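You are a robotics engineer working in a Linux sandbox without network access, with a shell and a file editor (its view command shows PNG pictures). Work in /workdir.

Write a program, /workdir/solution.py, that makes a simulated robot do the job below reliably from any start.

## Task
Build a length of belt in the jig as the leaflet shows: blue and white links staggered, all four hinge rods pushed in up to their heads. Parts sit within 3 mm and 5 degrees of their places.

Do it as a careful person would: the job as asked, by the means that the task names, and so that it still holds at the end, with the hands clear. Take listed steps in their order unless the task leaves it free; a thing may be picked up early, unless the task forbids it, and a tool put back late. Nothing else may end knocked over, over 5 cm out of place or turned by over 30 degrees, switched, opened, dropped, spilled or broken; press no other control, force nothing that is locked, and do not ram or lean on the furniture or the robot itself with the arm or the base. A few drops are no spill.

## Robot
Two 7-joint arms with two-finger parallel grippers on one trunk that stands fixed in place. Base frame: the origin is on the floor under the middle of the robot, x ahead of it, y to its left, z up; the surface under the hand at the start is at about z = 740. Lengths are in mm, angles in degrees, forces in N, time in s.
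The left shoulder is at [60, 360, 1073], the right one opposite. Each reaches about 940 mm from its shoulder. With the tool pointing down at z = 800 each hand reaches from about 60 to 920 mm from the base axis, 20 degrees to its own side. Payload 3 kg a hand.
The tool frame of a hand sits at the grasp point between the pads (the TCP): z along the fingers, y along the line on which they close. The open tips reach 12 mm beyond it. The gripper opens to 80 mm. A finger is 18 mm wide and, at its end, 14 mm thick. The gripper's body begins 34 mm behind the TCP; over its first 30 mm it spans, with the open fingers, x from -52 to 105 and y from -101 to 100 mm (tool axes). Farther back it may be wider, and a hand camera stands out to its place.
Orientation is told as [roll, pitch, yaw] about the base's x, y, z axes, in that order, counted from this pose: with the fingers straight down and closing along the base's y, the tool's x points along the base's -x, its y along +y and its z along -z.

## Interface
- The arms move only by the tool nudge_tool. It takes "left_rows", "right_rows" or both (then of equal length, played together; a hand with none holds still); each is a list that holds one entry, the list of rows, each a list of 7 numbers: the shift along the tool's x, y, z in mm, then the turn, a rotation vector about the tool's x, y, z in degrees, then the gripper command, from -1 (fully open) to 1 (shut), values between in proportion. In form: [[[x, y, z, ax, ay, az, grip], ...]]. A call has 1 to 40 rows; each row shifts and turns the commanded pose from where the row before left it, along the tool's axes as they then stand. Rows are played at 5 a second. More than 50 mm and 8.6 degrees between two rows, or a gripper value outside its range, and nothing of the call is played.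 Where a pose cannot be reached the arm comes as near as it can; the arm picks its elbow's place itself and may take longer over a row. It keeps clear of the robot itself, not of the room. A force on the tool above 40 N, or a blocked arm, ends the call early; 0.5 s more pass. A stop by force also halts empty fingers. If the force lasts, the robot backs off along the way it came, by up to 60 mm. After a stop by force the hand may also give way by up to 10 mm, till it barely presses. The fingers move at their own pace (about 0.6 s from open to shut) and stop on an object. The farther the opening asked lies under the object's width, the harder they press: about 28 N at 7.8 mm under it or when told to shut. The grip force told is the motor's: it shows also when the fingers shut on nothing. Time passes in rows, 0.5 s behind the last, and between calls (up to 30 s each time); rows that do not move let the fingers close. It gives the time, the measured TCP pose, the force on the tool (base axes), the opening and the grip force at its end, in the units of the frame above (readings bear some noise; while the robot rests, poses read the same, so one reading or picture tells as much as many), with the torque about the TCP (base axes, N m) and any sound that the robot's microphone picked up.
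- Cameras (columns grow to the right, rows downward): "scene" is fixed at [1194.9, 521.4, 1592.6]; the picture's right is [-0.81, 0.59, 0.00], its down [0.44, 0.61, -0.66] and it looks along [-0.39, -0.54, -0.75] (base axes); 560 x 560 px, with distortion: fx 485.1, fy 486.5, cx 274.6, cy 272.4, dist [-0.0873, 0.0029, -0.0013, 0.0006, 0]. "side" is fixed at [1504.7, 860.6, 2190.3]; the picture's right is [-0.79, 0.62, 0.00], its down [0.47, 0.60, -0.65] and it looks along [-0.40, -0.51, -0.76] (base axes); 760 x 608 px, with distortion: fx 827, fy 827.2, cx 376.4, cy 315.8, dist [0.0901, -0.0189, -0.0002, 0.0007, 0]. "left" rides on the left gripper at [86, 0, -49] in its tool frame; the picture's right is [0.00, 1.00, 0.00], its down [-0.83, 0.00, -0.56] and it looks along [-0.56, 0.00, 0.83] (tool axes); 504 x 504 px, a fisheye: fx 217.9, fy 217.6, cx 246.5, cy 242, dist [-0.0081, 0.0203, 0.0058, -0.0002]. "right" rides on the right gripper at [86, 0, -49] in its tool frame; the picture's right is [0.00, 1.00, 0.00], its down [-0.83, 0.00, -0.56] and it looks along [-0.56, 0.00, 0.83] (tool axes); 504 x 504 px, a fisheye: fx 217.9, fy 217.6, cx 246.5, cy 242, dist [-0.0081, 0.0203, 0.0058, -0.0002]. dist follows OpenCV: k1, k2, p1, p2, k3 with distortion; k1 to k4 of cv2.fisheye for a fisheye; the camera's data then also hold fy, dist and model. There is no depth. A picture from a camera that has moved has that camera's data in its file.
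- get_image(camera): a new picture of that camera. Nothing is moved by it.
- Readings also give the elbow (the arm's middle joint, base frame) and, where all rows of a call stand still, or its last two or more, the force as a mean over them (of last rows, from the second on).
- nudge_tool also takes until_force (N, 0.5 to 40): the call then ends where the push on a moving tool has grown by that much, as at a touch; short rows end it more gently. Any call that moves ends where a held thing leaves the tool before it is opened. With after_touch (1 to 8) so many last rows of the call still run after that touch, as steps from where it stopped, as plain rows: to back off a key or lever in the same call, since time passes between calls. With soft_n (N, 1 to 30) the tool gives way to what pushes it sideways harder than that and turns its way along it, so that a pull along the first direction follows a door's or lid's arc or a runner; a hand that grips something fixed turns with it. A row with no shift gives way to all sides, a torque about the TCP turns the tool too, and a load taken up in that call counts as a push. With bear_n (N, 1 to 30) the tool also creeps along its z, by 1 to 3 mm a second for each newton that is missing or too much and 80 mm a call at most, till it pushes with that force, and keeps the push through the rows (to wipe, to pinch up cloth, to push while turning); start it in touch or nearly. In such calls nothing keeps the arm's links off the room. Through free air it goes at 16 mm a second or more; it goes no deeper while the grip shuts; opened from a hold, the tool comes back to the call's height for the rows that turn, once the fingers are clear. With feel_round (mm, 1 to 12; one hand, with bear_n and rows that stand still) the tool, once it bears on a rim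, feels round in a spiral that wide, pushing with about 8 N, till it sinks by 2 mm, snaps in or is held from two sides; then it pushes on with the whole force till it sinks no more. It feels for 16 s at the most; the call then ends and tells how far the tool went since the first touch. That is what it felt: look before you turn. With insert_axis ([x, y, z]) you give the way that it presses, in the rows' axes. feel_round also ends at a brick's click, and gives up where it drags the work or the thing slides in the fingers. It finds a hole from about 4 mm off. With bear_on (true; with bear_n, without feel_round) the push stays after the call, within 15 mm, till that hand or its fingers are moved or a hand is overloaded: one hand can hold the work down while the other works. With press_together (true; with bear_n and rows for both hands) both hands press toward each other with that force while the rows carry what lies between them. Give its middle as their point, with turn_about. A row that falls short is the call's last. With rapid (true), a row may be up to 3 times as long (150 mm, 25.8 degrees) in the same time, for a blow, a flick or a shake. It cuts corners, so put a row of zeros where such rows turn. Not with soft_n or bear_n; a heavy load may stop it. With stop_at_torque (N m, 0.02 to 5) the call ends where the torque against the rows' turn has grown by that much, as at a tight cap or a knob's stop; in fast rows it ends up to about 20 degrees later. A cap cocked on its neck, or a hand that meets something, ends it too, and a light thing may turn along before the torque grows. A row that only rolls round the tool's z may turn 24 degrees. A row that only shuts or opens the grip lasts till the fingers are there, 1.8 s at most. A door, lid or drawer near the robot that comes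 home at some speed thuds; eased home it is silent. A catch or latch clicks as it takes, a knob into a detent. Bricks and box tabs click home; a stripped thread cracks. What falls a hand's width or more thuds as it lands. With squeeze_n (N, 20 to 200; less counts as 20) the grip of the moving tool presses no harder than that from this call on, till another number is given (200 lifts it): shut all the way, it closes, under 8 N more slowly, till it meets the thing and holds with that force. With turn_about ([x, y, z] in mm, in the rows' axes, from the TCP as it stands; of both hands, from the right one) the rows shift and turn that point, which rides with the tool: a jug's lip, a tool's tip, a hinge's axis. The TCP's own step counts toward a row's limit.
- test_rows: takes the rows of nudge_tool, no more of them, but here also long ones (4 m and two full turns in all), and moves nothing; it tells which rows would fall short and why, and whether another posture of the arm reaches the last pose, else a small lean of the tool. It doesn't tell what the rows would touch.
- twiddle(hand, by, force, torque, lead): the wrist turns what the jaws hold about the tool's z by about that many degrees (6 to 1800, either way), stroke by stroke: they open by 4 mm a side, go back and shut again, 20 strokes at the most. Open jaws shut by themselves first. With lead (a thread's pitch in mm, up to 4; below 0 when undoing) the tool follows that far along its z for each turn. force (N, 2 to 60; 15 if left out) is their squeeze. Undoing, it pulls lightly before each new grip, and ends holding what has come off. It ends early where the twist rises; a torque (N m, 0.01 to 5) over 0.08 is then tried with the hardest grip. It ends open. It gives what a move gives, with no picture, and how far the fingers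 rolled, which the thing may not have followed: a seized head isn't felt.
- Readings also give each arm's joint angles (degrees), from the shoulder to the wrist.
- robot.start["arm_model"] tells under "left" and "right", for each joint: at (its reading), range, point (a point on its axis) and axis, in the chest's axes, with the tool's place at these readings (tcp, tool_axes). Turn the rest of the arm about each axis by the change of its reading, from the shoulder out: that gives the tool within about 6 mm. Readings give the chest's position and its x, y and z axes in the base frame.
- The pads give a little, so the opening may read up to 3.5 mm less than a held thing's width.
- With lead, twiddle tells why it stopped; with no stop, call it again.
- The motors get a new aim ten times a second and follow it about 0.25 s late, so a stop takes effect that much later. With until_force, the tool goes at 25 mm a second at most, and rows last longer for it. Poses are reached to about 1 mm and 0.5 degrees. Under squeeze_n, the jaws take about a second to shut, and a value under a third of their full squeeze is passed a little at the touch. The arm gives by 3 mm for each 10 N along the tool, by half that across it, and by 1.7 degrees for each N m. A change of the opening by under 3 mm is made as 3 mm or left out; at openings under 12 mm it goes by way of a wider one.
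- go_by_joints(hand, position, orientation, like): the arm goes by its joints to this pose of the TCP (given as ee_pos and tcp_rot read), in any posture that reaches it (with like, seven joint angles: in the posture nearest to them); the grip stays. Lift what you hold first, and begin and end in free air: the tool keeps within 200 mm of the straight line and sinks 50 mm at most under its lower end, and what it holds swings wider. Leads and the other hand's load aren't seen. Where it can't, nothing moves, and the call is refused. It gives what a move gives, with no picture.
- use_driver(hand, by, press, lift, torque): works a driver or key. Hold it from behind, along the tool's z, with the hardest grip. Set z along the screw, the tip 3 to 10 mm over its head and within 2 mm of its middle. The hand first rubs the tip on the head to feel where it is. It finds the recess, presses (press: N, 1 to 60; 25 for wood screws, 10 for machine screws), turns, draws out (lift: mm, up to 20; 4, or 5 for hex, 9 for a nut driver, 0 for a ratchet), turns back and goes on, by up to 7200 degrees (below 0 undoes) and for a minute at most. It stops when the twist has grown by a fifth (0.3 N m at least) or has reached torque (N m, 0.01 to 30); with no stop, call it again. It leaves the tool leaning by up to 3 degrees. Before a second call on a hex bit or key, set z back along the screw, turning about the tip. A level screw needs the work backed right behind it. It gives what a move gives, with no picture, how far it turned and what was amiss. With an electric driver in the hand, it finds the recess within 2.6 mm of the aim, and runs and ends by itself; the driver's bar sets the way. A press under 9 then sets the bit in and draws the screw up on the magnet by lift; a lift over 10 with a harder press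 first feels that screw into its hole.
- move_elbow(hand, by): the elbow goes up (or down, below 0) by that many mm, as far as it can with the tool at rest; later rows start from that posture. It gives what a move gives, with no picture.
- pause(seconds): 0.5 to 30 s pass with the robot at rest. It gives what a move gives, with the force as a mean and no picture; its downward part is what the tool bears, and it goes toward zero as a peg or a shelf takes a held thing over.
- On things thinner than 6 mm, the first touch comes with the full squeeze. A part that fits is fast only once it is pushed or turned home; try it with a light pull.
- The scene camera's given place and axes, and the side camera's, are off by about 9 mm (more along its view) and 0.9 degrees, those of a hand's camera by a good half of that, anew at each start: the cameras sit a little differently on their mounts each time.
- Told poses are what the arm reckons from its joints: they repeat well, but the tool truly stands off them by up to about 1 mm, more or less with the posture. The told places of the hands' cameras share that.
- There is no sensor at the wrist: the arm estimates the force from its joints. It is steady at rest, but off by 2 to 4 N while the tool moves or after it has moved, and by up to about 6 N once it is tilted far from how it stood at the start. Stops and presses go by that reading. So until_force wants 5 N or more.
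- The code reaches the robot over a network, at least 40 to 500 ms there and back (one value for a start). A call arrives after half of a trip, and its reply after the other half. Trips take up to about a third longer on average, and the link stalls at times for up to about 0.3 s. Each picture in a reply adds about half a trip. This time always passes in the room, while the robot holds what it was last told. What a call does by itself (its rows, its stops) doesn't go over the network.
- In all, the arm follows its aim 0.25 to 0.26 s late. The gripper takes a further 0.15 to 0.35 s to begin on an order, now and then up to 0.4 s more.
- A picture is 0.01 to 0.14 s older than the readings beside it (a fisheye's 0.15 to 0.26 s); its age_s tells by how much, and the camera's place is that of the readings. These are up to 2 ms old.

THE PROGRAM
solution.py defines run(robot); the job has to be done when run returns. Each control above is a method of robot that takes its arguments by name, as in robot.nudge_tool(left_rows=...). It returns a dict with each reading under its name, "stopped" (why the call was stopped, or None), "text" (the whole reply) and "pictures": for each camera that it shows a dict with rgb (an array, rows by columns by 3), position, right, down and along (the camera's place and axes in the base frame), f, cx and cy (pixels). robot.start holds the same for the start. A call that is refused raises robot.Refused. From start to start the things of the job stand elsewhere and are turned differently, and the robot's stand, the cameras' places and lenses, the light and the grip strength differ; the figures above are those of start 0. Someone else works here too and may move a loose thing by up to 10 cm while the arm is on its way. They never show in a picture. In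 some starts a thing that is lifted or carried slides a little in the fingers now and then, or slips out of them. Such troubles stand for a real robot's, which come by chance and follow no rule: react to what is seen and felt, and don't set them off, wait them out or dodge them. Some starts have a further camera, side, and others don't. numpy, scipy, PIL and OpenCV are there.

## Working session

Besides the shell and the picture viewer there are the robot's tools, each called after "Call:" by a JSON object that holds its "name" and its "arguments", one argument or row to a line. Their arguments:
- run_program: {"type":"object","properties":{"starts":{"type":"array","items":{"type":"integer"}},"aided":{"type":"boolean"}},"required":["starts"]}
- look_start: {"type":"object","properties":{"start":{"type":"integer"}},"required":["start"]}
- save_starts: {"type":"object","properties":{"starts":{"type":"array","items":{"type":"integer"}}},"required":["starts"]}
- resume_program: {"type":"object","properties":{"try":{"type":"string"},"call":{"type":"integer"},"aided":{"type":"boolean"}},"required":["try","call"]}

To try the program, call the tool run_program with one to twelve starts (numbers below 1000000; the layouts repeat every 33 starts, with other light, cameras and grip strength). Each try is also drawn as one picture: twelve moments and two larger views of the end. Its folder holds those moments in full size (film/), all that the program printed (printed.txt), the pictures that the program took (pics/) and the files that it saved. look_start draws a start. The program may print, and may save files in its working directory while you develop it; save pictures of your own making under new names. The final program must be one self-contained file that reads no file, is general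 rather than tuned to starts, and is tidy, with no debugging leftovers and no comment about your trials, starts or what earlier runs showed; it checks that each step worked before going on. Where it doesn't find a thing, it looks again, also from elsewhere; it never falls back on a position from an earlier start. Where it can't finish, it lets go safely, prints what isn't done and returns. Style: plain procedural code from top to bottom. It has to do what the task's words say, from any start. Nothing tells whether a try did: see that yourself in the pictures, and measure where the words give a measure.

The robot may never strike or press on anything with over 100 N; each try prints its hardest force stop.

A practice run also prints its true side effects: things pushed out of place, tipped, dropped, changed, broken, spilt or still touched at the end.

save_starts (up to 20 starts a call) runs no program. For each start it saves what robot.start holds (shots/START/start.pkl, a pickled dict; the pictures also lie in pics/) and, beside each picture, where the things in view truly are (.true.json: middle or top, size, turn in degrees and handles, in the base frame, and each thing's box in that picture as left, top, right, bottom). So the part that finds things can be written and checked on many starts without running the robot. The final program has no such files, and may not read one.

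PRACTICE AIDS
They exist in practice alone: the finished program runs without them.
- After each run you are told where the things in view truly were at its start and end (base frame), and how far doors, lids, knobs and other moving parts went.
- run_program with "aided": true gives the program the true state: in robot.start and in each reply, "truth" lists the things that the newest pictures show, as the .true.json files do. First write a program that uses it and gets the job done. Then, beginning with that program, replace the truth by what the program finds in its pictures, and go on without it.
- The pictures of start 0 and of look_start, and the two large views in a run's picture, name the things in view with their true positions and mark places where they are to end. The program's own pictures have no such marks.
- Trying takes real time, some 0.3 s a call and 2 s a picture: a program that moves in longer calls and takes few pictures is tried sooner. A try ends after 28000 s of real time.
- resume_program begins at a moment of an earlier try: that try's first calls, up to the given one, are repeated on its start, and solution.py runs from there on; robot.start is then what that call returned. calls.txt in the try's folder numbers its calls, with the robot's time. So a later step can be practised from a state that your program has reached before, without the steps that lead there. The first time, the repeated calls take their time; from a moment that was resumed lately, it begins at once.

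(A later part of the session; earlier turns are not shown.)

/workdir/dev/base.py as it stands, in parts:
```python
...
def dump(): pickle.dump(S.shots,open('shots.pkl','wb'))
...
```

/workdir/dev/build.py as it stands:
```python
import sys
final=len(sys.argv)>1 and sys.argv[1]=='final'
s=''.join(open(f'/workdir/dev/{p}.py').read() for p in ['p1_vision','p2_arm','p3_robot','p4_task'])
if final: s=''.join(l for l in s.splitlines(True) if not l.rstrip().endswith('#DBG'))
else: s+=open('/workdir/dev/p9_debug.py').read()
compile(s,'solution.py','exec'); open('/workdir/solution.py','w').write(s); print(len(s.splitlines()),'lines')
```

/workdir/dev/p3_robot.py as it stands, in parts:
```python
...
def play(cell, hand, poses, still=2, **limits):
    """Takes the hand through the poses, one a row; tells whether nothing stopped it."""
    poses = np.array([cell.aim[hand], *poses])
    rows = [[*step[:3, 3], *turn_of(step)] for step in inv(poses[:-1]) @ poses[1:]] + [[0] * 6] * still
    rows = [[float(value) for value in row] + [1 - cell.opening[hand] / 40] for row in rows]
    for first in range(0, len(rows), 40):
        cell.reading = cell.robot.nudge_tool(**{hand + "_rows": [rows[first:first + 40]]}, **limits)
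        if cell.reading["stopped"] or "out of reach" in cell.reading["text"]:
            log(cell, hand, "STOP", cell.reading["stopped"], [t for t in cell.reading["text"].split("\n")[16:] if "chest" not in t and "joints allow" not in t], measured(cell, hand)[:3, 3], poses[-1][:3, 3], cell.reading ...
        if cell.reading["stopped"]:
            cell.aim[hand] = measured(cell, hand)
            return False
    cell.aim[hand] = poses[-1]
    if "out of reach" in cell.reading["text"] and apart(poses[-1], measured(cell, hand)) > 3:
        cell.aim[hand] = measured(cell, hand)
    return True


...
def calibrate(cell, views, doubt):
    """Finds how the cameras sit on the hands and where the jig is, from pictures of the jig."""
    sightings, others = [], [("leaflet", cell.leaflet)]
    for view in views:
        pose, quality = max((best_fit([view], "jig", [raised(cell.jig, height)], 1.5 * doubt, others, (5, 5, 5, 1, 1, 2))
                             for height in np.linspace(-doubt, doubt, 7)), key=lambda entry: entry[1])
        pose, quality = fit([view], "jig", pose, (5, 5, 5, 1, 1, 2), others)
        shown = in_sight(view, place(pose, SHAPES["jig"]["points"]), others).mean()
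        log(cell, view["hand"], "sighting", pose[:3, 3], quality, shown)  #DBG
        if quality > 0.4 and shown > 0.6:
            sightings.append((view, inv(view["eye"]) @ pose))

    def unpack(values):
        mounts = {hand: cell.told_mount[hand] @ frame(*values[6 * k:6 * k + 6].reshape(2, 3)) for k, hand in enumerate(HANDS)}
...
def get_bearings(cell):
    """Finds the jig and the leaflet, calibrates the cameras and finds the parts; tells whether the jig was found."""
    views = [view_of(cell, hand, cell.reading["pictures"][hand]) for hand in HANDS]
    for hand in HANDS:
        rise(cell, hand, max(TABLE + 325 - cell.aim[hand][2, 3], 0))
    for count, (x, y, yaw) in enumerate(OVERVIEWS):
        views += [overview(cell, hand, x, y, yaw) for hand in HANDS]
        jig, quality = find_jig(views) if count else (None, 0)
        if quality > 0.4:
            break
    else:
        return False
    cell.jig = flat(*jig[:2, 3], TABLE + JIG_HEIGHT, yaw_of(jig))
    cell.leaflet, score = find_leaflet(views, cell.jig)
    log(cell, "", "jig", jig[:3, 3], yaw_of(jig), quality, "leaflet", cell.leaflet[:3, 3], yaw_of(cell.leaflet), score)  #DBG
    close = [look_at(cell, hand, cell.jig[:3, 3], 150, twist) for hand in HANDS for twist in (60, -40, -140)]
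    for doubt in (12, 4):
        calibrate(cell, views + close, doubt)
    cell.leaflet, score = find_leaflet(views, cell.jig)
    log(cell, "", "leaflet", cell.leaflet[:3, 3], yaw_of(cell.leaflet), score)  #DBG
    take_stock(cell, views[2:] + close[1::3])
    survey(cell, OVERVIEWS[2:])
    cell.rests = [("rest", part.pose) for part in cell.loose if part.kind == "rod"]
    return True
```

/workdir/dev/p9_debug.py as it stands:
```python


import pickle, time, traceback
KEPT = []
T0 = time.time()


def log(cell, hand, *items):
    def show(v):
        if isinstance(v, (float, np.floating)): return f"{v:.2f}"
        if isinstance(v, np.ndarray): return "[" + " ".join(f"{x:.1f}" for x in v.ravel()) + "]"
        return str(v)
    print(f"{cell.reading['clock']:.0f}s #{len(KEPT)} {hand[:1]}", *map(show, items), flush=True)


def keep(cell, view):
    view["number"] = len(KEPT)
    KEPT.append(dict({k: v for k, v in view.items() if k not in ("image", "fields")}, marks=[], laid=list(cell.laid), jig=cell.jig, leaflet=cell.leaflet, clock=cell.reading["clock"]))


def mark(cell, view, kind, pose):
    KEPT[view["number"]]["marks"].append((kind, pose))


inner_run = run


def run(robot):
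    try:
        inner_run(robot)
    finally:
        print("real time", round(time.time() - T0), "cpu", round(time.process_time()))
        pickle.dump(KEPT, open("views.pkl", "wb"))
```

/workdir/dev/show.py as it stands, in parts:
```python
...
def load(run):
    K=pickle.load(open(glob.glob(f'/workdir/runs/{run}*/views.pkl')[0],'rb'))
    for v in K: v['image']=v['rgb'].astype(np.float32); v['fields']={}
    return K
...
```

```bash
cd /workdir/dev; python3 - <<'E'
s=open('p9_debug.py').read()
s=s.replace('''*map(show, items), flush=True)''','''*map(show, items), file=LOG, flush=True)''')
s=s.replace('''T0 = time.time()
''','''T0 = time.time()
LOG = open("log.txt", "w") if __name__ != "offline" else None
CALLS = []


class Spy:
    def __init__(self, robot):
        self.inner, self.start, self.Refused = robot, robot.start, robot.Refused

    def __getattr__(self, name):
        def call(**arguments):
            reply = getattr(self.inner, name)(**arguments)
            CALLS.append((name, arguments, {k: v for k, v in reply.items() if k != "pictures"}))
            for text in reply["text"].split("\\n"):
                if any(word in text for word in ("leant", "thud", "blocked", "left the", "sound", "click", "knock")):
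                    print(f"{reply['clock']:.0f}s call {len(CALLS)} NOTE", text[:200], file=LOG, flush=True)
            return reply
        return call
''')
s=s.replace('inner_run(robot)','inner_run(Spy(robot))')
s=s.replace('''        pickle.dump(KEPT, open("views.pkl", "wb"))''','''        pickle.dump(KEPT, open("views.pkl", "wb"))
        pickle.dump(({k: v for k, v in robot.start.items() if k != "pictures"}, CALLS), open("calls.pkl", "wb"))''')
s=s.replace('''print(f"{cell.reading['clock']:.0f}s #{len(KEPT)} {hand[:1]}"''','''print(f"{cell.reading['clock']:.0f}s c{len(CALLS)} #{len(KEPT)} {hand[:1]}"''')
open('p9_debug.py','w').write(s)
s=open('p3_robot.py').read()
s=s.replace('for doubt in (12, 4):','for doubt in (16, 4):').replace('np.linspace(-doubt, doubt, 7)','np.linspace(-doubt, doubt, 9)')
s=s.replace('''cell.reading["stopped"], [t for t in cell.reading["text"].split("\\n")[16:] if "chest" not in t and "joints allow" not in t],''','''(cell.reading["stopped"] or "out of reach")[:60],''')
open('p3_robot.py','w').write(s)
E
grep -n STOP p3_robot.py | cut -c1-200; python3 build.py
```

```text
27:            log(cell, hand, "STOP", (cell.reading["stopped"] or "out of reach")[:60], measured(cell, hand)[:3, 3], poses[-1][:3, 3], cell.reading[hand + "_wrist_force"])  #DBG
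1312 lines
```

Call:
{"name": "run_program", "arguments": {
  "starts": [36,40,49,60,52,41,67,68]
}}

```text
start 36: the program ran to its end; ended at 687 s after 395 calls; force stops 0; side effects: none; picture: runs/010_start36/film.png
truly, at the start (base frame, mm): long belt link middle [504.0, -264.0, 754.0], turned -157.0 degrees; short belt link middle [654.0, -370.0, 754.0], turned 177.0 degrees; long belt link middle [830.0, 102.0, 754.0], turned -29.0 degrees; short belt link middle [776.0, -272.0, 754.0], turned -155.0 degrees; long belt link middle [532.0, -33.0, 754.0], turned 94.0 degrees; short belt link middle [653.0, -125.0, 754.0], turned -68.0 degrees; long belt link middle [615.0, 224.0, 754.0], turned -2.0 degrees; short belt link middle [816.0, -53.0, 754.0], turned 10.0 degrees; hinge rod middle [847.0, 298.0, 759.0], turned 65.0 degrees; hinge rod middle [816.0, 312.0, 759.0], turned 65.0 degrees; hinge rod middle [785.0, 326.0, 759.0], turned 65.0 degrees; hinge rod middle [754.0, 341.0, 759.0], turned 65.0 degrees; belt leaflet middle [372.0, 31.0, 873.0], turned 93.0 degrees; rod rest middle [798.0, 314.0, 750.0], turned 65.0 degrees
truly, at the end (base frame, mm): long belt link middle [641.0, -6.0, 784.0], turned 91.0 degrees; short belt link middle [679.0, -31.0, 784.0], turned -90.0 degrees; long belt link middle [602.0, 44.0, 784.0], turned -90.0 degrees; short belt link middle [641.0, 69.0, 784.0], turned -89.0 degrees; long belt link middle [717.0, -6.0, 784.0], turned 90.0 degrees; short belt link middle [717.0, 69.0, 784.0], turned -89.0 degrees; long belt link middle [679.0, 44.0, 784.0], turned -89.0 degrees; short belt link middle [602.0, -31.0, 784.0], turned -90.0 degrees; hinge rod middle [584.0, 27.0, 776.0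], turned 90.0 degrees; hinge rod middle [621.0, 27.0, 776.0], turned 90.0 degrees; hinge rod middle [660.0, 28.0, 776.0], turned 90.0 degrees; hinge rod middle [698.0, 28.0, 776.0], turned 90.0 degrees
real time 917 cpu 46

start 40: the program ran to its end; ended at 548 s after 280 calls; force stops 0; side effects: belt length leaflet is still touched; picture: runs/010_start40/film.png
truly, at the start (base frame, mm): long belt link middle [865.0, -240.0, 754.0], turned -107.0 degrees; short belt link middle [741.0, -291.0, 754.0], turned -109.0 degrees; long belt link middle [646.0, -221.0, 754.0], turned -101.0 degrees; short belt link middle [872.0, -5.0, 754.0], turned -101.0 degrees; long belt link middle [461.0, -341.0, 754.0], turned -120.0 degrees; short belt link middle [701.0, -459.0, 754.0], turned -59.0 degrees; long belt link middle [640.0, 144.0, 754.0], turned 101.0 degrees; short belt link middle [380.0, 259.0, 754.0], turned -41.0 degrees; hinge rod middle [731.0, 342.0, 759.0], turned 117.0 degrees; hinge rod middle [701.0, 327.0, 759.0], turned 117.0 degrees; hinge rod middle [670.0, 312.0, 759.0], turned 117.0 degrees; hinge rod middle [640.0, 296.0, 759.0], turned 117.0 degrees; belt leaflet middle [393.0, -30.0, 873.0], turned 107.0 degrees; rod rest middle [688.0, 314.0, 750.0], turned 117.0 degrees
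truly, at the end (base frame, mm): long belt link middle [865.0, -240.0, 754.0], turned -107.0 degrees; short belt link middle [680.0, -79.0, 784.0], turned -90.0 degrees; long belt link middle [718.0, -55.0, 784.0], turned -90.0 degrees; short belt link middle [642.0, 19.0, 784.0], turned -90.0 degrees; long belt link middle [641.0, -55.0, 784.0], turned -90.0 degrees; short belt link middle [717.0, 21.0, 784.0], turned -90.0 degrees; long belt link middle [680.0, -5.0, 784.0], turned 90.0 degrees; short belt link middle [302.0, 280.0, 754.0], turned -44.0 degrees; hinge rod middle [731.0, 342.0, 759.0], turned 117.0 degrees; hinge rod middle [701.0, 327.0, 759.0], turned 117.0 degrees; hinge rod middle [670.0, 312.0, 759.0], turned 117.0 degrees; hinge rod middle [640.0, 296.0, 759.0], turned 117.0 degrees; belt leaflet middle [304.0, -55.0, 873.0], turned 112.0 degrees; rod rest middle [688.0, 314.0, 750.0], turned 117.0 degrees
real time 701 cpu 57

start 49: the program ran to its end; ended at 565 s after 307 calls; force stops 0; side effects: none; picture: runs/010_start49/film.png
truly, at the start (base frame, mm): long belt link middle [802.0, -168.0, 754.0], turned 92.0 degrees; short belt link middle [875.0, -376.0, 754.0], turned 64.0 degrees; long belt link middle [504.0, -307.0, 754.0], turned -77.0 degrees; short belt link middle [800.0, -288.0, 754.0], turned -95.0 degrees; long belt link middle [654.0, -151.0, 754.0], turned 2.0 degrees; short belt link middle [876.0, -43.0, 754.0], turned -94.0 degrees; long belt link middle [549.0, 432.0, 754.0], turned -97.0 degrees; short belt link middle [767.0, 181.0, 754.0], turned 105.0 degrees; hinge rod middle [873.0, 374.0, 759.0], turned 93.0 degrees; hinge rod middle [839.0, 372.0, 759.0], turned 93.0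 degrees; hinge rod middle [805.0, 370.0, 759.0], turned 93.0 degrees; hinge rod middle [771.0, 368.0, 759.0], turned 93.0 degrees; belt leaflet middle [425.0, 10.0, 873.0], turned 83.0 degrees
truly, at the end (base frame, mm): long belt link middle [653.0, 46.0, 784.0], turned -90.0 degrees; short belt link middle [653.0, -30.0, 784.0], turned 90.0 degrees; long belt link middle [691.0, -5.0, 784.0], turned -90.0 degrees; short belt link middle [691.0, 71.0, 784.0], turned -90.0 degrees; long belt link middle [768.0, -4.0, 784.0], turned -90.0 degrees; short belt link middle [730.0, -29.0, 784.0], turned -90.0 degrees; long belt link middle [730.0, 45.0, 784.0], turned -90.0 degrees; short belt link middle [767.0, 70.0, 784.0], turned 90.0 degrees; hinge rod middle [873.0, 374.0, 759.0], turned 93.0 degrees; hinge rod middle [839.0, 372.0, 759.0], turned 93.0 degrees; hinge rod middle [805.0, 370.0, 759.0], turned 93.0 degrees; hinge rod middle [771.0, 368.0, 759.0], turned 93.0 degrees; rod rest middle [822.0, 365.0, 750.0], turned 93.0 degrees
real time 679 cpu 54

start 60: the program ran to its end; ended at 512 s after 268 calls; force stops 0; side effects: none; picture: runs/010_start60/film.png
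truly, at the start (base frame, mm): long belt link middle [544.0, 135.0, 754.0], turned 23.0 degrees; short belt link middle [463.0, 326.0, 754.0], turned 100.0 degrees; long belt link middle [722.0, 486.0, 754.0], turned -35.0 degrees; short belt link middle [555.0, 250.0, 754.0], turned -148.0 degrees; long belt link middle [835.0, 334.0, 754.0], turned 9.0 degrees; short belt link middle [847.0, 473.0, 754.0], turned 9.0 degrees; long belt link middle [638.0, -56.0, 754.0], turned 47.0 degrees; short belt link middle [888.0, 59.0, 754.0], turned 24.0 degrees; hinge rod middle [528.0, -238.0, 759.0], turned -77.0 degrees; hinge rod middle [561.0, -231.0, 759.0], turned -77.0 degrees; hinge rod middle [594.0, -223.0, 759.0], turned -77.0 degrees; hinge rod middle [628.0, -216.0, 759.0], turned -77.0 degrees; rod rest middle [576.0, -221.0, 750.0], turned -77.0 degrees
truly, at the end (base frame, mm): long belt link middle [683.0, 155.0, 784.0], turned -90.0 degrees; short belt link middle [721.0, 180.0, 784.0], turned 90.0 degrees; long belt link middle [760.0, 155.0, 784.0], turned -90.0 degrees; short belt link middle [683.0, 80.0, 784.0], turned -90.0 degrees; long belt link middle [835.0, 334.0, 754.0], turned 9.0 degrees; short belt link middle [762.0, 79.0, 784.0], turned -90.0 degrees; long belt link middle [721.0, 104.0, 784.0], turned -90.0 degrees; short belt link middle [689.0, -66.0, 754.0], turned 0.0 degrees; hinge rod middle [528.0, -238.0, 759.0], turned -77.0 degrees; hinge rod middle [561.0, -231.0, 759.0], turned -77.0 degrees; hinge rod middle [594.0, -223.0, 759.0], turned -77.0 degrees; hinge rod middle [628.0, -216.0, 759.0], turned -77.0 degrees; rod rest middle [576.0, -221.0, 750.0], turned -77.0 degrees; belt leaflet middle [1048.0, 133.0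, 873.0], turned -88.0 degrees
real time 595 cpu 60

start 52: the program ran to its end; ended at 708 s after 399 calls; force stops 0; side effects: belt rod is still touched; picture: runs/010_start52/film.png
truly, at the start (base frame, mm): long belt link middle [739.0, 337.0, 754.0], turned -62.0 degrees; short belt link middle [605.0, 174.0, 754.0], turned -2.0 degrees; long belt link middle [538.0, 22.0, 754.0], turned 176.0 degrees; short belt link middle [584.0, 340.0, 754.0], turned 70.0 degrees; long belt link middle [727.0, 116.0, 754.0], turned -151.0 degrees; short belt link middle [805.0, 217.0, 754.0], turned 45.0 degrees; long belt link middle [574.0, -110.0, 754.0], turned 94.0 degrees; short belt link middle [882.0, -485.0, 754.0], turned 64.0 degrees; hinge rod middle [527.0, -363.0, 759.0], turned -113.0 degrees; hinge rod middle [559.0, -377.0, 759.0], turned -113.0 degrees; hinge rod middle [590.0, -390.0, 759.0], turned -113.0 degrees; hinge rod middle [621.0, -403.0, 759.0], turned -113.0 degrees; rod rest middle [577.0, -377.0, 750.0], turned -113.0 degrees
truly, at the end (base frame, mm): long belt link middle [797.0, -94.0, 784.0], turned 91.0 degrees; short belt link middle [682.0, -119.0, 784.0], turned -90.0 degrees; long belt link middle [682.0, -44.0, 784.0], turned -90.0 degrees; short belt link middle [720.0, -19.0, 784.0], turned -90.0 degrees; long belt link middle [759.0, -44.0, 784.0], turned -90.0 degrees; short belt link middle [797.0, -19.0, 784.0], turned -90.0 degrees; long belt link middle [720.0, -94.0, 784.0], turned 90.0 degrees; short belt link middle [758.0, -119.0, 784.0], turned 90.0 degrees; hinge rod middle [817.0, -225.0, 778.0], turned 90.0 degrees; hinge rod middle [778.0, -77.0, 776.0], turned -90.0 degrees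; hinge rod middle [740.0, -77.0, 776.0], turned -90.0 degrees; hinge rod middle [701.0, -77.0, 776.0], turned -90.0 degrees; rod rest middle [577.0, -377.0, 750.0], turned -113.0 degrees; belt leaflet middle [997.0, -109.0, 873.0], turned -103.0 degrees
real time 886 cpu 51

start 41: the program ran to its end; ended at 675 s after 377 calls; force stops 0; side effects: none; picture: runs/010_start41/film.png
truly, at the start (base frame, mm): long belt link middle [700.0, -260.0, 754.0], turned -13.0 degrees; short belt link middle [834.0, -279.0, 754.0], turned 56.0 degrees; long belt link middle [701.0, -372.0, 754.0], turned -145.0 degrees; short belt link middle [564.0, -265.0, 754.0], turned 55.0 degrees; long belt link middle [555.0, -154.0, 754.0], turned 87.0 degrees; short belt link middle [756.0, -157.0, 754.0], turned 67.0 degrees; long belt link middle [766.0, 206.0, 754.0], turned 165.0 degrees; short belt link middle [646.0, -152.0, 754.0], turned -169.0 degrees; hinge rod middle [840.0, 418.0, 759.0], turned 113.0 degrees; hinge rod middle [809.0, 405.0, 759.0], turned 113.0 degrees; hinge rod middle [778.0, 391.0, 759.0], turned 113.0 degrees; hinge rod middle [747.0, 378.0, 759.0], turned 113.0 degrees; belt leaflet middle [396.0, 81.0, 873.0], turned 87.0 degrees; rod rest middle [796.0, 393.0, 750.0], turned 113.0 degrees
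truly, at the end (base frame, mm): long belt link middle [691.0, -6.0, 784.0], turned -90.0 degrees; short belt link middle [653.0, -31.0, 784.0], turned 90.0 degrees; long belt link middle [767.0, -6.0, 784.0], turned -90.0 degrees; short belt link middle [729.0, -31.0, 784.0], turned 90.0 degrees; long belt link middle [653.0, 44.0, 784.0], turned -90.0 degrees; short belt link middle [691.0, 69.0, 784.0], turned 91.0 degrees; long belt link middle [729.0, 44.0, 784.0], turned -90.0 degrees; short belt link middle [767.0, 69.0, 784.0], turned 90.0 degrees; hinge rod middle [634.0, 27.0, 776.0], turned 90.0 degrees; hinge rod middle [672.0, 27.0, 776.0], turned 90.0 degrees; hinge rod middle [710.0, 27.0, 776.0], turned 90.0 degrees; hinge rod middle [748.0, 27.0, 776.0], turned 90.0 degrees
real time 847 cpu 42

start 67: the program ran to its end; ended at 536 s after 272 calls; force stops 0; side effects: belt rod is still touched; picture: runs/010_start67/film.png
truly, at the start (base frame, mm): long belt link middle [691.0, 233.0, 754.0], turned -169.0 degrees; short belt link middle [425.0, 306.0, 754.0], turned 48.0 degrees; long belt link middle [434.0, 214.0, 754.0], turned -177.0 degrees; short belt link middle [730.0, 359.0, 754.0], turned 62.0 degrees; long belt link middle [586.0, 366.0, 754.0], turned 173.0 degrees; short belt link middle [809.0, 52.0, 754.0], turned -87.0 degrees; long belt link middle [337.0, -236.0, 754.0], turned -138.0 degrees; short belt link middle [435.0, -107.0, 754.0], turned -105.0 degrees; hinge rod middle [678.0, -298.0, 759.0], turned -82.0 degrees; hinge rod middle [712.0, -293.0, 759.0], turned -82.0 degrees; hinge rod middle [746.0, -288.0, 759.0], turned -82.0 degrees; hinge rod middle [779.0, -283.0, 759.0], turned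 -82.0 degrees; rod rest middle [728.0, -284.0, 750.0], turned -82.0 degrees
truly, at the end (base frame, mm): long belt link middle [622.0, 6.0, 784.0], turned 91.0 degrees; short belt link middle [621.0, 81.0, 784.0], turned 91.0 degrees; long belt link middle [659.0, 56.0, 784.0], turned -89.0 degrees; short belt link middle [660.0, -19.0, 784.0], turned -89.0 degrees; long belt link middle [583.0, 56.0, 784.0], turned -90.0 degrees; short belt link middle [697.0, 80.0, 784.0], turned -90.0 degrees; long belt link middle [697.0, 5.0, 784.0], turned 91.0 degrees; short belt link middle [583.0, -19.0, 784.0], turned 92.0 degrees; hinge rod middle [604.0, -125.0, 779.0], turned -91.0 degrees; hinge rod middle [712.0, -293.0, 759.0], turned -82.0 degrees; hinge rod middle [746.0, -288.0, 759.0], turned -82.0 degrees; hinge rod middle [779.0, -283.0, 759.0], turned -82.0 degrees; rod rest middle [728.0, -284.0, 750.0], turned -82.0 degrees; belt leaflet middle [954.0, -95.0, 873.0], turned -91.0 degrees
real time 655 cpu 45

start 68: the program ran to its end; ended at 494 s after 253 calls; force stops 0; side effects: belt rod is still touched; picture: runs/010_start68/film.png
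truly, at the start (base frame, mm): long belt link middle [848.0, -312.0, 754.0], turned -173.0 degrees; short belt link middle [694.0, -385.0, 754.0], turned -46.0 degrees; long belt link middle [679.0, -204.0, 754.0], turned 113.0 degrees; short belt link middle [824.0, -73.0, 754.0], turned 38.0 degrees; long belt link middle [537.0, -255.0, 754.0], turned 84.0 degrees; short belt link middle [587.0, -373.0, 754.0], turned 125.0 degrees; long belt link middle [428.0, 286.0, 754.0], turned -32.0 degrees; short belt link middle [579.0, 96.0, 754.0], turned 91.0 degrees; hinge rod middle [729.0, 329.0, 759.0], turned 98.0 degrees; hinge rod middle [695.0, 324.0, 759.0], turned 98.0 degrees; hinge rod middle [661.0, 320.0, 759.0], turned 98.0 degrees; hinge rod middle [628.0, 315.0, 759.0], turned 98.0 degrees; belt leaflet middle [377.0, -50.0, 873.0], turned 86.0 degrees; rod rest middle [679.0, 316.0, 750.0], turned 98.0 degrees
truly, at the end (base frame, mm): long belt link middle [603.0, -5.0, 784.0], turned -90.0 degrees; short belt link middle [640.0, 20.0, 784.0], turned -90.0 degrees; long belt link middle [718.0, -56.0, 784.0], turned 90.0 degrees; short belt link middle [604.0, -80.0, 784.0], turned 90.0 degrees; long belt link middle [641.0, -55.0, 784.0], turned -90.0 degrees; short belt link middle [679.0, -81.0, 784.0], turned 90.0 degrees; long belt link middle [678.0, -6.0, 784.0], turned 90.0 degrees; short belt link middle [716.0, 19.0, 784.0], turned 93.0 degrees; hinge rod middle [729.0, 329.0, 759.0], turned 98.0 degrees; hinge rod middle [695.0, 324.0, 759.0], turned 98.0 degrees; hinge rod middle [661.0, 320.0, 759.0], turned 98.0 degrees; hinge rod middle [697.0, 125.0, 779.0], turned 90.0 degrees; rod rest middle [679.0, 316.0, 750.0], turned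 98.0 degrees; belt leaflet middle [377.0, -50.0, 873.0], turned 86.0 degrees
real time 599 cpu 39
```

```bash
cd /workdir; for r in 67 68 52; do echo == $r; grep -E "calibrated|LOST|FIND|NOTE" runs/010_start$r/log.txt | cut -c1-150 | tail -5; tail -9 runs/010_start$r/log.txt | cut -c1-170; done
```

```text
== 67
66s c27 #10  calibrated [-1.9 2.5 -0.3 -0.3 -0.1 -0.2 -1.0 -5.4 -9.3 -0.1 0.2 0.2 640.4 29.4 -90.0] rms 0.76
66s c27 #10  calibrated [-1.9 2.5 -0.3 -0.3 -0.1 -0.2 -1.0 -5.4 -9.3 -0.1 0.2 0.3 640.4 29.4 -90.1] rms 0.76
512s c255 #45 r close rod [688.7 -371.2 759.2] -81.87 moved 0.87 0.73
519s c258 #45 r gripped 0.55 10.80 33.10 [0.1 -0.0 0.6] [-0.3, 0.5, 0.9]
519s c258 #45 r travel [602.1 -224.2 781.0] 89.95 rows 9 top 789.29 swing -3.55
523s c261 #46 r rod in hand [0.1 0.0 -0.5] [-0.0 -1.2 0.2] 0.40
531s c267 #46 r settled 4 [-0.2 0.0 0.4] [0.1 -0.1 0.2]
531s c268 #47 r rod in hand [1.0 0.2 0.2] [-0.0 -0.2 0.1] 0.46
533s c269 #47 r settled 0 [0.1 0.2 0.2] [-0.0 0.0 -0.2]
535s c271 #48 r STOP stopped in row 6 (right hand): the force on the tool changed [603.3 -200.1 782.4] [601.9 -183.2 781.3] [0.9, -1.7, -0.5]
535s c271 #48 r threading 130 17.04 [0.9, -1.7, -0.5] [0.07, 0.11, -0.12]
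== 68
60s c25 #10  calibrated [5.5 -1.5 -13.9 -0.1 -0.4 0.2 -2.1 -3.7 -2.8 -0.0 0.5 0.2 660.3 -29.7 90.1] rms 0.53
60s c25 #10  calibrated [5.4 -1.5 -13.9 -0.1 -0.4 0.2 -2.1 -3.7 -2.8 -0.0 0.5 0.2 660.3 -29.7 90.1] rms 0.53
464s c231 #45 l close rod [618.1 387.9 759.0] 97.78 moved 1.32 0.90
470s c234 #45 l gripped 0.30 10.90 43.40 [0.2 0.4 0.2] [-0.4, 0.0, -1.6]
470s c234 #45 l travel [698.0 223.9 781.0] -89.95 rows 9 top 789.31 swing -2.66
475s c237 #46 l rod in hand [1.9 -0.3 0.6] [-0.0 -1.2 -0.1] 0.56
483s c243 #46 l settled 4 [0.3 0.2 -0.5] [-0.2 -0.0 -0.0]
483s c244 #47 l rod in hand [1.1 -0.1 0.3] [-0.0 -0.7 -0.3] 0.57
491s c250 #47 l settled 4 [0.3 0.6 0.3] [0.2 -0.2 -0.3]
493s c252 #48 l STOP stopped in row 6 (left hand): the force on the tool changed  [698.0 199.8 780.7] [697.7 181.1 780.2] [1.0, 2.2, -1.4]
493s c252 #48 l threading 130 18.72 [1.0, 2.2, -1.4] [-0.07, -0.02, 0.0]
== 52
61s c24 #10  calibrated [0.4 -2.9 -2.5 0.1 0.5 -0.3 -1.5 -6.8 -9.8 0.6 -0.2 -0.4 740.4 -69.9 -90.0] rms 0.93
61s c24 #10  calibrated [0.4 -2.9 -2.5 0.1 0.5 -0.4 -1.5 -6.9 -9.8 0.6 -0.2 -0.4 740.4 -69.9 -89.9] rms 0.63
228s call 102 NOTE stopped in row 9 (left hand): the held thing left the tool; the commanded pose is now the measured one
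228s c102 #22 l LOST white [612.3 263.7 777.4] [-333.7 -127.8 7.4]
230s c103 #22 l FIND AGAIN white [612.3 263.7 777.4]
681s c378 #65 r close rod [559.4 -285.8 759.0] 67.50 moved 2.77 0.69
686s c381 #65 r gripped 0.80 4.60 29.20 [-0.2 -0.3 -0.7] [-2.9, 0.0, -0.3]
686s c381 #65 r travel [817.0 -323.4 781.0] 90.05 rows 22 top 847.69 swing -20.82
692s c383 #66 r rod in hand [2.6 0.5 -0.3] [0.0 -6.2 -0.0] 0.15
700s c389 #66 r settled 4 [-0.1 -0.4 0.5] [0.2 0.2 -0.3]
700s c390 #67 r rod in hand [2.5 -0.1 -1.4] [0.0 -1.0 0.1] 0.00
706s c396 #67 r settled 4 [-0.5 -0.8 0.0] [0.2 0.2 0.1]
708s c398 #68 r STOP stopped in row 4 (right hand): the force on the tool changed [816.5 -309.1 781.5] [817.0 -283.4 781.0] [0.0, 1.2, -1.6]
708s c398 #68 r threading 130 25.69 [0.0, 1.2, -1.6] [-0.09, 0.32, 0.08]
```

```bash
cd /workdir; for r in 40 49 60; do echo == $r; grep -E "PLAN|LOST|FIND|NOTE|STOP|leaflet|found rod" runs/010_start$r/log.txt | cut -c1-150 | head -34; done
```

```text
== 40
12s c10 #4  jig [651.6 -34.0 768.9] 89.77 0.75 leaflet [479.6 -15.0 740.0] 106.27 0.48
56s c26 #10  leaflet [486.2 -7.7 740.0] 106.51 0.50
56s c26 #10  found rod [637.5 377.1 758.9] 116.72 0.80
56s c26 #10  found rod [668.0 391.8 759.0] 116.80 0.79
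56s c26 #10  found rod [607.2 361.5 758.9] 116.75 0.77
56s c26 #10  found rod [698.0 407.7 758.9] 116.86 0.77
56s c26 #10 l PLAN 0 white [872.1 -5.8 740.0] swing 0 cost 198.26 [-26.2 37.4 66.5] 12.00 to [772.2 138.3 740.0]
107s call 35 NOTE the left forearm leant on something, up to 32 N
107s call 35 NOTE stopped in row 20 (left hand): the arm was blocked; the commanded pose is now the measured one
107s c35 #11 l STOP stopped in row 20 (left hand): the arm was blocked; the comm [640.0 102.1 805.2] [772.2 150.3 808.9] [-0.4, -0.6, -1.5]
109s call 36 NOTE the left forearm leant on something, up to 35 N
109s call 36 NOTE stopped in row 6 (left hand): the arm was blocked; the commanded pose is now the measured one
109s c36 #11 l STOP stopped in row 6 (left hand): the arm was blocked; the comma [632.0 102.0 803.0] [772.2 150.3 806.7] [-1.5, -0.1, -1.7]
110s call 37 NOTE the left forearm leant on something, up to 22 N
110s call 37 NOTE stopped in row 5 (left hand): the arm was blocked (forearm on something outside); the commanded pose is now the measured one
110s c37 #11 l STOP stopped in row 5 (left hand): the arm was blocked (forearm o [629.6 103.8 802.5] [772.2 150.3 819.5] [-0.3, 0.6, -0.8]
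112s call 39 NOTE the left forearm leant on something, up to 20 N
112s call 39 NOTE stopped in row 3 (left hand): the arm was blocked (forearm on something outside); the commanded pose is now the measured one
112s c39 #12 l STOP stopped in row 3 (left hand): the arm was blocked (forearm o [634.6 106.2 800.4] [772.3 159.2 776.7] [-1.6, -0.3, -1.6]
114s call 40 NOTE the left forearm leant on something, up to 30 N
114s c40 #12 l STOP stopped in row 11 (left hand): the force on the tool changed [659.0 113.7 797.8] [772.3 159.2 767.7] [-1.8, -3.0, -2.5]
118s c42 #12 r PLAN 0 blue [647.5 -220.5 740.0] swing 0 cost 13.79 [0.0 0.0 0.0] 0.00 to [717.2 -54.7 770.0]
160s c68 #16 r PLAN 1 white [702.0 -458.9 740.0] swing 0 cost 14.60 [0.0 0.0 0.0] 0.00 to [717.2 20.3 770.0]
191s c86 #20 l PLAN 2 white [772.2 138.3 740.0] swing 0 cost 16.34 [0.0 0.0 0.0] 0.00 to [679.2 -79.7 770.0]
205s c90 #21 l FIND AGAIN white [772.2 138.3 740.0]
205s c90 #21 r PLAN 2 white [742.6 -291.5 740.0] swing 0 cost 15.25 [0.0 0.0 0.0] 0.00 to [679.2 -79.7 770.0]
248s c117 #25 l PLAN 3 blue [640.4 144.1 740.0] swing 0 cost 14.06 [0.0 0.0 0.0] 0.00 to [679.2 -4.7 770.0]
293s c146 #29 r PLAN 4 blue [461.4 -341.8 740.0] swing 0 cost 38.65 [0.0 -9.0 0.0] 0.00 to [641.2 -54.7 770.0]
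306s call 150 NOTE the right forearm leant on something, up to 19 N
306s call 150 NOTE stopped in row 3 (right hand): the arm was blocked; the commanded pose is now the measured one
306s c150 #30 r STOP stopped in row 3 (right hand): the arm was blocked; the comm [462.2 -342.5 826.7] [461.1 -341.4 788.1] [0.1, 0.5, 0.8]
310s call 151 NOTE the right forearm leant on something, up to 14 N
340s c173 #33 l PLAN 5 white [699.3 295.7 740.0] swing 0 cost 14.47 [0.0 0.0 0.0] 0.00 to [641.2 20.3 770.0]
353s c177 #34 l FIND AGAIN white [699.3 295.7 740.0]
== 49
14s c10 #4  jig [716.4 17.2 769.2] 89.66 0.71 leaflet [522.5 -3.3 740.0] 83.66 0.49
61s c28 #10  leaflet [519.9 -0.1 740.0] 83.57 0.51
61s c28 #10  found rod [765.9 441.4 759.0] 93.32 0.79
61s c28 #10  found rod [799.9 444.1 758.9] 93.30 0.75
61s c28 #10  found rod [833.8 446.0 758.9] 93.32 0.74
61s c28 #10  found rod [867.4 448.7 758.9] 93.40 0.72
61s c28 #10  found rod [814.1 449.2 746.1] 94.87 0.47
61s c28 #10  found rod [850.1 452.0 746.1] 94.59 0.47
61s c28 #10  found rod [779.1 448.4 746.1] 94.57 0.46
61s c28 #10  found rod [886.1 453.9 746.1] 94.89 0.24
61s c28 #10 r PLAN 0 white [876.4 -43.7 740.0] swing 0 cost 149.17 [17.7 34.1 -53.0] 12.00 to [710.2 -231.8 740.0]
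104s call 34 NOTE the right upper arm leant on something, up to 41 N
104s call 34 NOTE stopped in row 40 (right hand): the arm was blocked (upper arm on something outside); the commanded pose is now the measured one
104s c34 #11 r STOP stopped in row 40 (right hand): the arm was blocked (upper a [708.6 -240.3 824.7] [710.2 -243.8 806.8] [-2.3, -1.3, -1.6]
119s c41 #12 r PLAN 0 blue [655.2 -151.8 740.0] swing 0 cost 28.11 [0.0 -9.0 0.0] 0.00 to [766.9 -4.8 770.0]
160s c66 #16 l PLAN 1 white [767.2 181.1 740.0] swing 0 cost 16.04 [0.0 0.0 0.0] 0.00 to [766.9 70.2 770.0]
201s c90 #20 r PLAN 2 white [710.2 -231.8 740.0] swing 0 cost 14.83 [0.0 0.0 0.0] 0.00 to [729.0 -29.8 770.0]
215s c95 #21 r FIND AGAIN white [710.2 -231.8 740.0]
221s c97 #22 r PLAN 2 white [703.7 -179.9 740.0] swing 0 cost 14.94 [0.0 0.0 0.0] 0.00 to [729.0 -29.8 770.0]
265s c131 #27 l PLAN 3 blue [547.8 432.0 740.0] swing 0 cost 11.99 [0.0 0.0 0.0] 0.00 to [728.9 45.2 770.0]
308s c158 #33 r PLAN 4 blue [504.0 -307.4 740.0] swing 0 cost 15.94 [0.0 0.0 0.0] 0.00 to [690.9 -4.9 770.0]
348s c181 #37 r PLAN 5 white [801.1 -288.8 740.0] swing 0 cost 16.31 [0.0 0.0 0.0] 0.00 to [690.9 70.1 770.0]
383s c204 #41 r PLAN 6 white [876.0 -376.6 740.0] swing 0 cost 66.86 [-5.0 -14.4 -37.8] 0.00 to [822.4 -371.7 740.0]
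399s call 210 NOTE stopped in row 8 (right hand): the held thing left the tool; the commanded pose is now the measured one
399s c210 #42 r STOP stopped in row 8 (right hand): the held thing left the tool; [827.5 -373.6 808.8] [822.4 -371.7 811.7] [0.1, -1.3, -1.6]
399s c210 #42 r LOST white [827.5 -373.7 779.1] [-394.0 -117.1 9.1]
401s c211 #42 r FIND AGAIN white [827.5 -373.7 779.1]
404s c213 #43 r PLAN 6 white [852.2 -371.9 740.0] swing 0 cost 26.19 [0.0 -9.0 0.0] 0.00 to [653.0 -29.9 770.0]
434s c233 #47 r PLAN 7 blue [801.8 -168.9 740.0] swing 0 cost 16.73 [0.0 0.0 0.0] 0.00 to [652.9 45.1 770.0]
474s c258 #51 l PLAN ROD -38 [765.9 441.4 759.0] 15.54 0 [21.9 -0.0 178.7]
495s c265 #52 l PLAN ROD -38 [766.6 441.8 759.1] 15.55 0 [21.9 -0.0 178.7]
505s c271 #53 l PLAN ROD -38 [766.4 442.7 759.3] 15.55 0 [21.9 -0.0 178.7]
515s c277 #54 l PLAN ROD -38 [766.5 442.1 759.5] 15.55 0 [21.9 -0.0 178.7]
525s c283 #55 l PLAN ROD -38 [766.5 442.6 759.6] 15.55 0 [21.9 -0.0 178.7]
== 60
12s c10 #4  jig [740.1 130.6 770.3] -90.53 0.65 leaflet [956.1 128.3 740.0] -87.03 0.60
60s c26 #10  leaflet [956.6 129.6 740.0] -87.50 0.71
60s c26 #10  found rod [645.1 -288.8 758.9] -76.98 0.80
60s c26 #10  found rod [545.7 -311.8 758.9] -77.13 0.79
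60s c26 #10  found rod [578.9 -304.1 758.9] -77.11 0.76
60s c26 #10  found rod [611.9 -296.3 759.0] -77.34 0.74
60s c26 #10 l PLAN 0 blue [544.8 134.5 740.0] swing 0 cost 12.60 [0.0 0.0 0.0] 0.00 to [683.6 154.6 770.0]
134s c54 #14 l PLAN 1 white [556.2 249.7 740.0] swing 0 cost 12.15 [0.0 0.0 0.0] 0.00 to [683.6 79.6 770.0]
172s c80 #18 l PLAN 2 white [463.1 326.2 740.0] swing 0 cost 20.16 [0.0 0.0 0.0] 0.00 to [721.6 179.6 770.0]
208s c103 #22 l PLAN 3 blue [638.3 -57.4 740.0] swing 0 cost 15.74 [0.0 0.0 0.0] 0.00 to [721.6 104.6 770.0]
245s c125 #26 l PLAN 4 blue [722.6 485.2 740.0] swing 0 cost 15.04 [0.0 0.0 0.0] 0.00 to [759.6 154.6 770.0]
283s c150 #30 l PLAN 5 white [846.7 472.7 740.0] swing 0 cost 26.23 [0.0 -9.0 0.0] 0.00 to [759.6 79.6 770.0]
328s c176 #35  found rod [574.4 -285.3 759.0] -77.07 0.47
345s c181 #37  found rod [545.1 -311.9 759.0] -77.04 0.74
345s c181 #37  found rod [611.4 -297.3 759.0] -77.12 0.72
345s c181 #37  found rod [644.2 -289.2 758.9] -77.33 0.69
354s c184 #38  found rod [575.6 -285.2 759.0] -77.06 0.52
354s c184 #38  found rod [542.7 -292.9 759.0] -76.93 0.51
372s c190 #40  found rod [611.6 -296.7 758.9] -77.10 0.71
372s c190 #40  found rod [644.1 -289.3 758.9] -77.41 0.65
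372s c190 #40 l PLAN 6 white [888.9 59.5 740.0] swing 0 cost 255.04 [7.9 29.6 -70.8] 12.00 to [684.6 -66.4 740.0]
402s c202 #42 l PLAN 6 white [684.6 -66.4 740.0] swing 0 cost 16.53 [0.0 0.0 0.0] 0.00 to [797.6 179.6 770.0]
413s c208 #43 l PLAN 6 white [688.8 -67.3 740.0] swing 0 cost 16.60 [0.0 0.0 0.0] 0.00 to [797.6 179.6 770.0]
423s c214 #44 l PLAN 6 white [688.7 -67.2 740.0] swing 0 cost 16.60 [0.0 0.0 0.0] 0.00 to [797.6 179.6 770.0]
433s c220 #45 l PLAN 6 white [688.5 -67.1 740.0] swing 0 cost 16.59 [0.0 0.0 0.0] 0.00 to [797.6 179.6 770.0]
443s c226 #46 l PLAN 6 white [688.8 -67.3 740.0] swing 0 cost 16.60 [0.0 0.0 0.0] 0.00 to [797.6 179.6 770.0]
453s c232 #47 l PLAN 6 white [688.7 -67.1 740.0] swing 0 cost 16.60 [0.0 0.0 0.0] 0.00 to [797.6 179.6 770.0]
462s c238 #48 l PLAN 6 white [688.7 -67.2 740.0] swing 0 cost 16.60 [0.0 0.0 0.0] 0.00 to [797.6 179.6 770.0]
472s c244 #49 l PLAN 6 white [688.7 -67.2 740.0] swing 0 cost 16.60 [0.0 0.0 0.0] 0.00 to [797.6 179.6 770.0]
482s c250 #50 l PLAN 6 white [688.9 -67.2 740.0] swing 0 cost 16.60 [0.0 0.0 0.0] 0.00 to [797.6 179.6 770.0]
492s c256 #51 l PLAN 6 white [688.5 -67.0 740.0] swing 0 cost 16.59 [0.0 0.0 0.0] 0.00 to [797.6 179.6 770.0]
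502s c262 #52 l PLAN 6 white [688.9 -67.1 740.0] swing 0 cost 16.60 [0.0 0.0 0.0] 0.00 to [797.6 179.6 770.0]
```

```bash
cd /workdir/dev; cat > t_j.py <<'E'
import pickle,sys,numpy as np
np.set_printoptions(precision=0,suppress=True,linewidth=200)
st,C=pickle.load(open(f'/workdir/runs/010_start{sys.argv[1]}/calls.pkl','rb'))
h=sys.argv[2]; a,b=map(int,sys.argv[3:5])
for i,(n,arg,r) in enumerate(C[a:b],a+1):
    if h+'_rows' in arg and len(arg[h+'_rows'][0])>7 or arg.get('hand')==h:
        print(i,n[:5],len(arg.get(h+'_rows',[[]])[0]),arg.get('by',''),np.array(r[h+'_ee_pos']),np.array(r[h+'_tcp_rot']),np.array(r[h+'_joint angles']),np.array(r[h+'_elbow']),[t[:90] for t in r['text'].split('\n') if 'elbow' in t and '_elbow' not in t] or '')
E
python3 t_j.py 40 left 0 42; python3 t_j.py 49 right 0 42; grep -E "travel|ELBOW" ../runs/010_start40/log.txt | sed -n 9,14p;  grep -E "travel|ELBOW" ../runs/010_start49/log.txt | sed -n 9,15p
```

```text
7 nudge 9  [ 770.  229. 1065.] [0. 0. 0.] [ 6. 33.  6. 72. -4. 75. 12.] [ 299.  326. 1293.] 
12 nudge 18  [641. -40. 871.] [ 0.  0. 26.] [30. 41.  6. 88. -5. 51. 64.] [ 289.  219. 1258.] 
14 nudge 16  [648. -24. 871.] [  0.   0. -73.] [ 15.  43.  23.  89. -20.  52. -29.] [ 313.  261. 1253.] 
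16 nudge 16  [662. -33. 871.] [   0.   -0. -174.] [   4.   52.   40.   82.  -36.   59. -122.] [ 343.  289. 1219.] 
18 nudge 29  [ 429.  499. 1072.] [ -0.   0. -15.] [-45. -29.  23. 145.  12.  62. -46.] [  21.  276. 1386.] 
19 move_ 0 100.0 [ 430.  499. 1072.] [ -0.   0. -15.] [-33. -27.  12. 146.   6.  62. -41.] [   7.  306. 1391.] 
29 nudge 33  [874.   6. 815.] [ -0.  43. 148.] [   2.   85.   44.   46.  -61.   20. -167.] [ 377.  291. 1039.] 
30 move_ 0 28.78928795026286 [875.   6. 816.] [ -0.  43. 149.] [  11.   78.   22.   50.  -27.   12. -180.] [ 373.  269. 1062.] 
33 nudge 8  [875.   7. 770.] [ -0.  43. 149.] [  13.   88.   23.   38.  -26.   15. -183.] [ 362.  255. 1008.] 
35 nudge 40  [640. 102. 805.] [  0.  42. 175.] [  54.   45.  -25.  126.   14.  -25. -159.] [ 251.  158. 1245.] 
36 nudge 40  [632. 102. 803.] [   1.   42. -171.] [  70.   50.  -36.  124.   31.  -15. -153.] [ 205.  109. 1224.] 
37 nudge 38  [630. 104. 802.] [   1.   42. -166.] [  76.   53.  -41.  124.   36.  -10. -149.] [ 184.   92. 1212.] 
39 nudge 35  [635. 106. 800.] [   1.   42. -158.] [  83.   60.  -49.  121.   41.    0. -142.] [ 159.   69. 1184.] 
40 nudge 40  [659. 114. 798.] [   1.   42. -115.] [ 87.  80. -66.  99.  37.  48. -98.] [ 153.   48. 1096.] 
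42 nudge 8  [659. 114. 843.] [   1.   42. -115.] [ 88.  76. -69. 101.  34.  50. -99.] [ 147.   49. 1122.] 
9 nudge 9  [ 770. -230. 1065.] [0. 0. 0.] [ 9. 33.  2. 72. -1. 75. 11.] [ 298. -319. 1293.] 
11 nudge 22  [ 431. -500. 1070.] [-0. -0. 15.] [ -7. -27. -12. 146.  -6.  61. -30.] [ -15. -368. 1391.] 
23 nudge 30  [706.  23. 871.] [  0.   0. -30.] [26. 50.  7. 72. -6. 58. 63.] [ 321. -223. 1213.] 
25 nudge 16  [712.   7. 871.] [ 0. -0. 70.] [ 13.  52.  23.  73. -21.  59. -31.] [ 340. -260. 1208.] 
27 nudge 16  [728.  15. 871.] [  0.   0. 170.] [   7.   60.   36.   64.  -34.   66. -126.] [ 358. -272. 1174.] 
29 nudge 13  [876. -55. 816.] [  -0.   37. -149.] [  -3.   79.   40.   54.  -52.   23. -172.] [ 384. -322. 1071.] 
32 nudge 8  [876. -55. 771.] [  -0.   37. -149.] [   0.   86.   40.   47.  -51.   22. -176.] [ 379. -306. 1032.] 
34 nudge 40  [ 709. -240.  825.] [-1. 36. 30.] [ 35.  74. -46.  50.  28. 102. -30.] [ 356. -226. 1107.] 
35 nudge 22  [ 710. -244.  807.] [ -0.  37. -90.] [ 40.  55. -46.  96.  83.  74.  46.] [ 323. -221. 1207.] 
36 move_ 0 40.10288018055758 [ 710. -245.  806.] [ -0.  37. -90.] [ 21.  45. -21.  97.  66.  59.  50.] [ 331. -289. 1241.] 
41 nudge 8  [ 710. -248.  816.] [  0.  43. -90.] [ 17.  44. -19.  97.  68.  63.  47.] [ 333. -306. 1244.] 
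42 nudge 40  [ 659. -158.  814.] [  0.  -5. 163.] [   8.   38.   10.  104.   -5.   43. -142.] [ 312. -308. 1274.] 
52s c24 #9 r travel [662.8 -36.2 871.0] 168.86 rows 14 top 871.00 swing 9.71
56s c26 #10 r travel [430.0 -500.0 1070.0] 15.00 rows 25 top 1070.00 swing 11.41
86s c28 #10 r ELBOW -24.37 0 100 -21.20
86s c28 #10 l travel [874.4 6.0 815.7] 148.71 rows 31 top 1070.00 swing -12.72
95s c30 #10 l ELBOW 20.42 0 28.79 -7.14
102s c34 #11 l travel [772.2 150.3 806.7] 90.00 rows 57 top 814.71 swing -9.01
47s c22 #7 r travel [706.5 23.0 871.0] -30.12 rows 28 top 1070.00 swing -0.31
53s c24 #8 r travel [712.5 6.4 871.0] 69.88 rows 14 top 871.00 swing 12.12
57s c26 #9 r travel [727.8 15.2 871.0] 169.88 rows 14 top 871.00 swing 11.34
61s c28 #10 r travel [875.5 -55.6 815.8] -149.21 rows 11 top 871.00 swing 10.99
95s c33 #11 r travel [710.2 -243.8 806.8] -90.00 rows 50 top 807.07 swing 15.00
104s c34 #11 r travel [710.2 -243.8 806.8] -90.00 rows 17 top 853.09 swing -56.31
111s c36 #11 r ELBOW -32.49 0 40.10 -11.15
```

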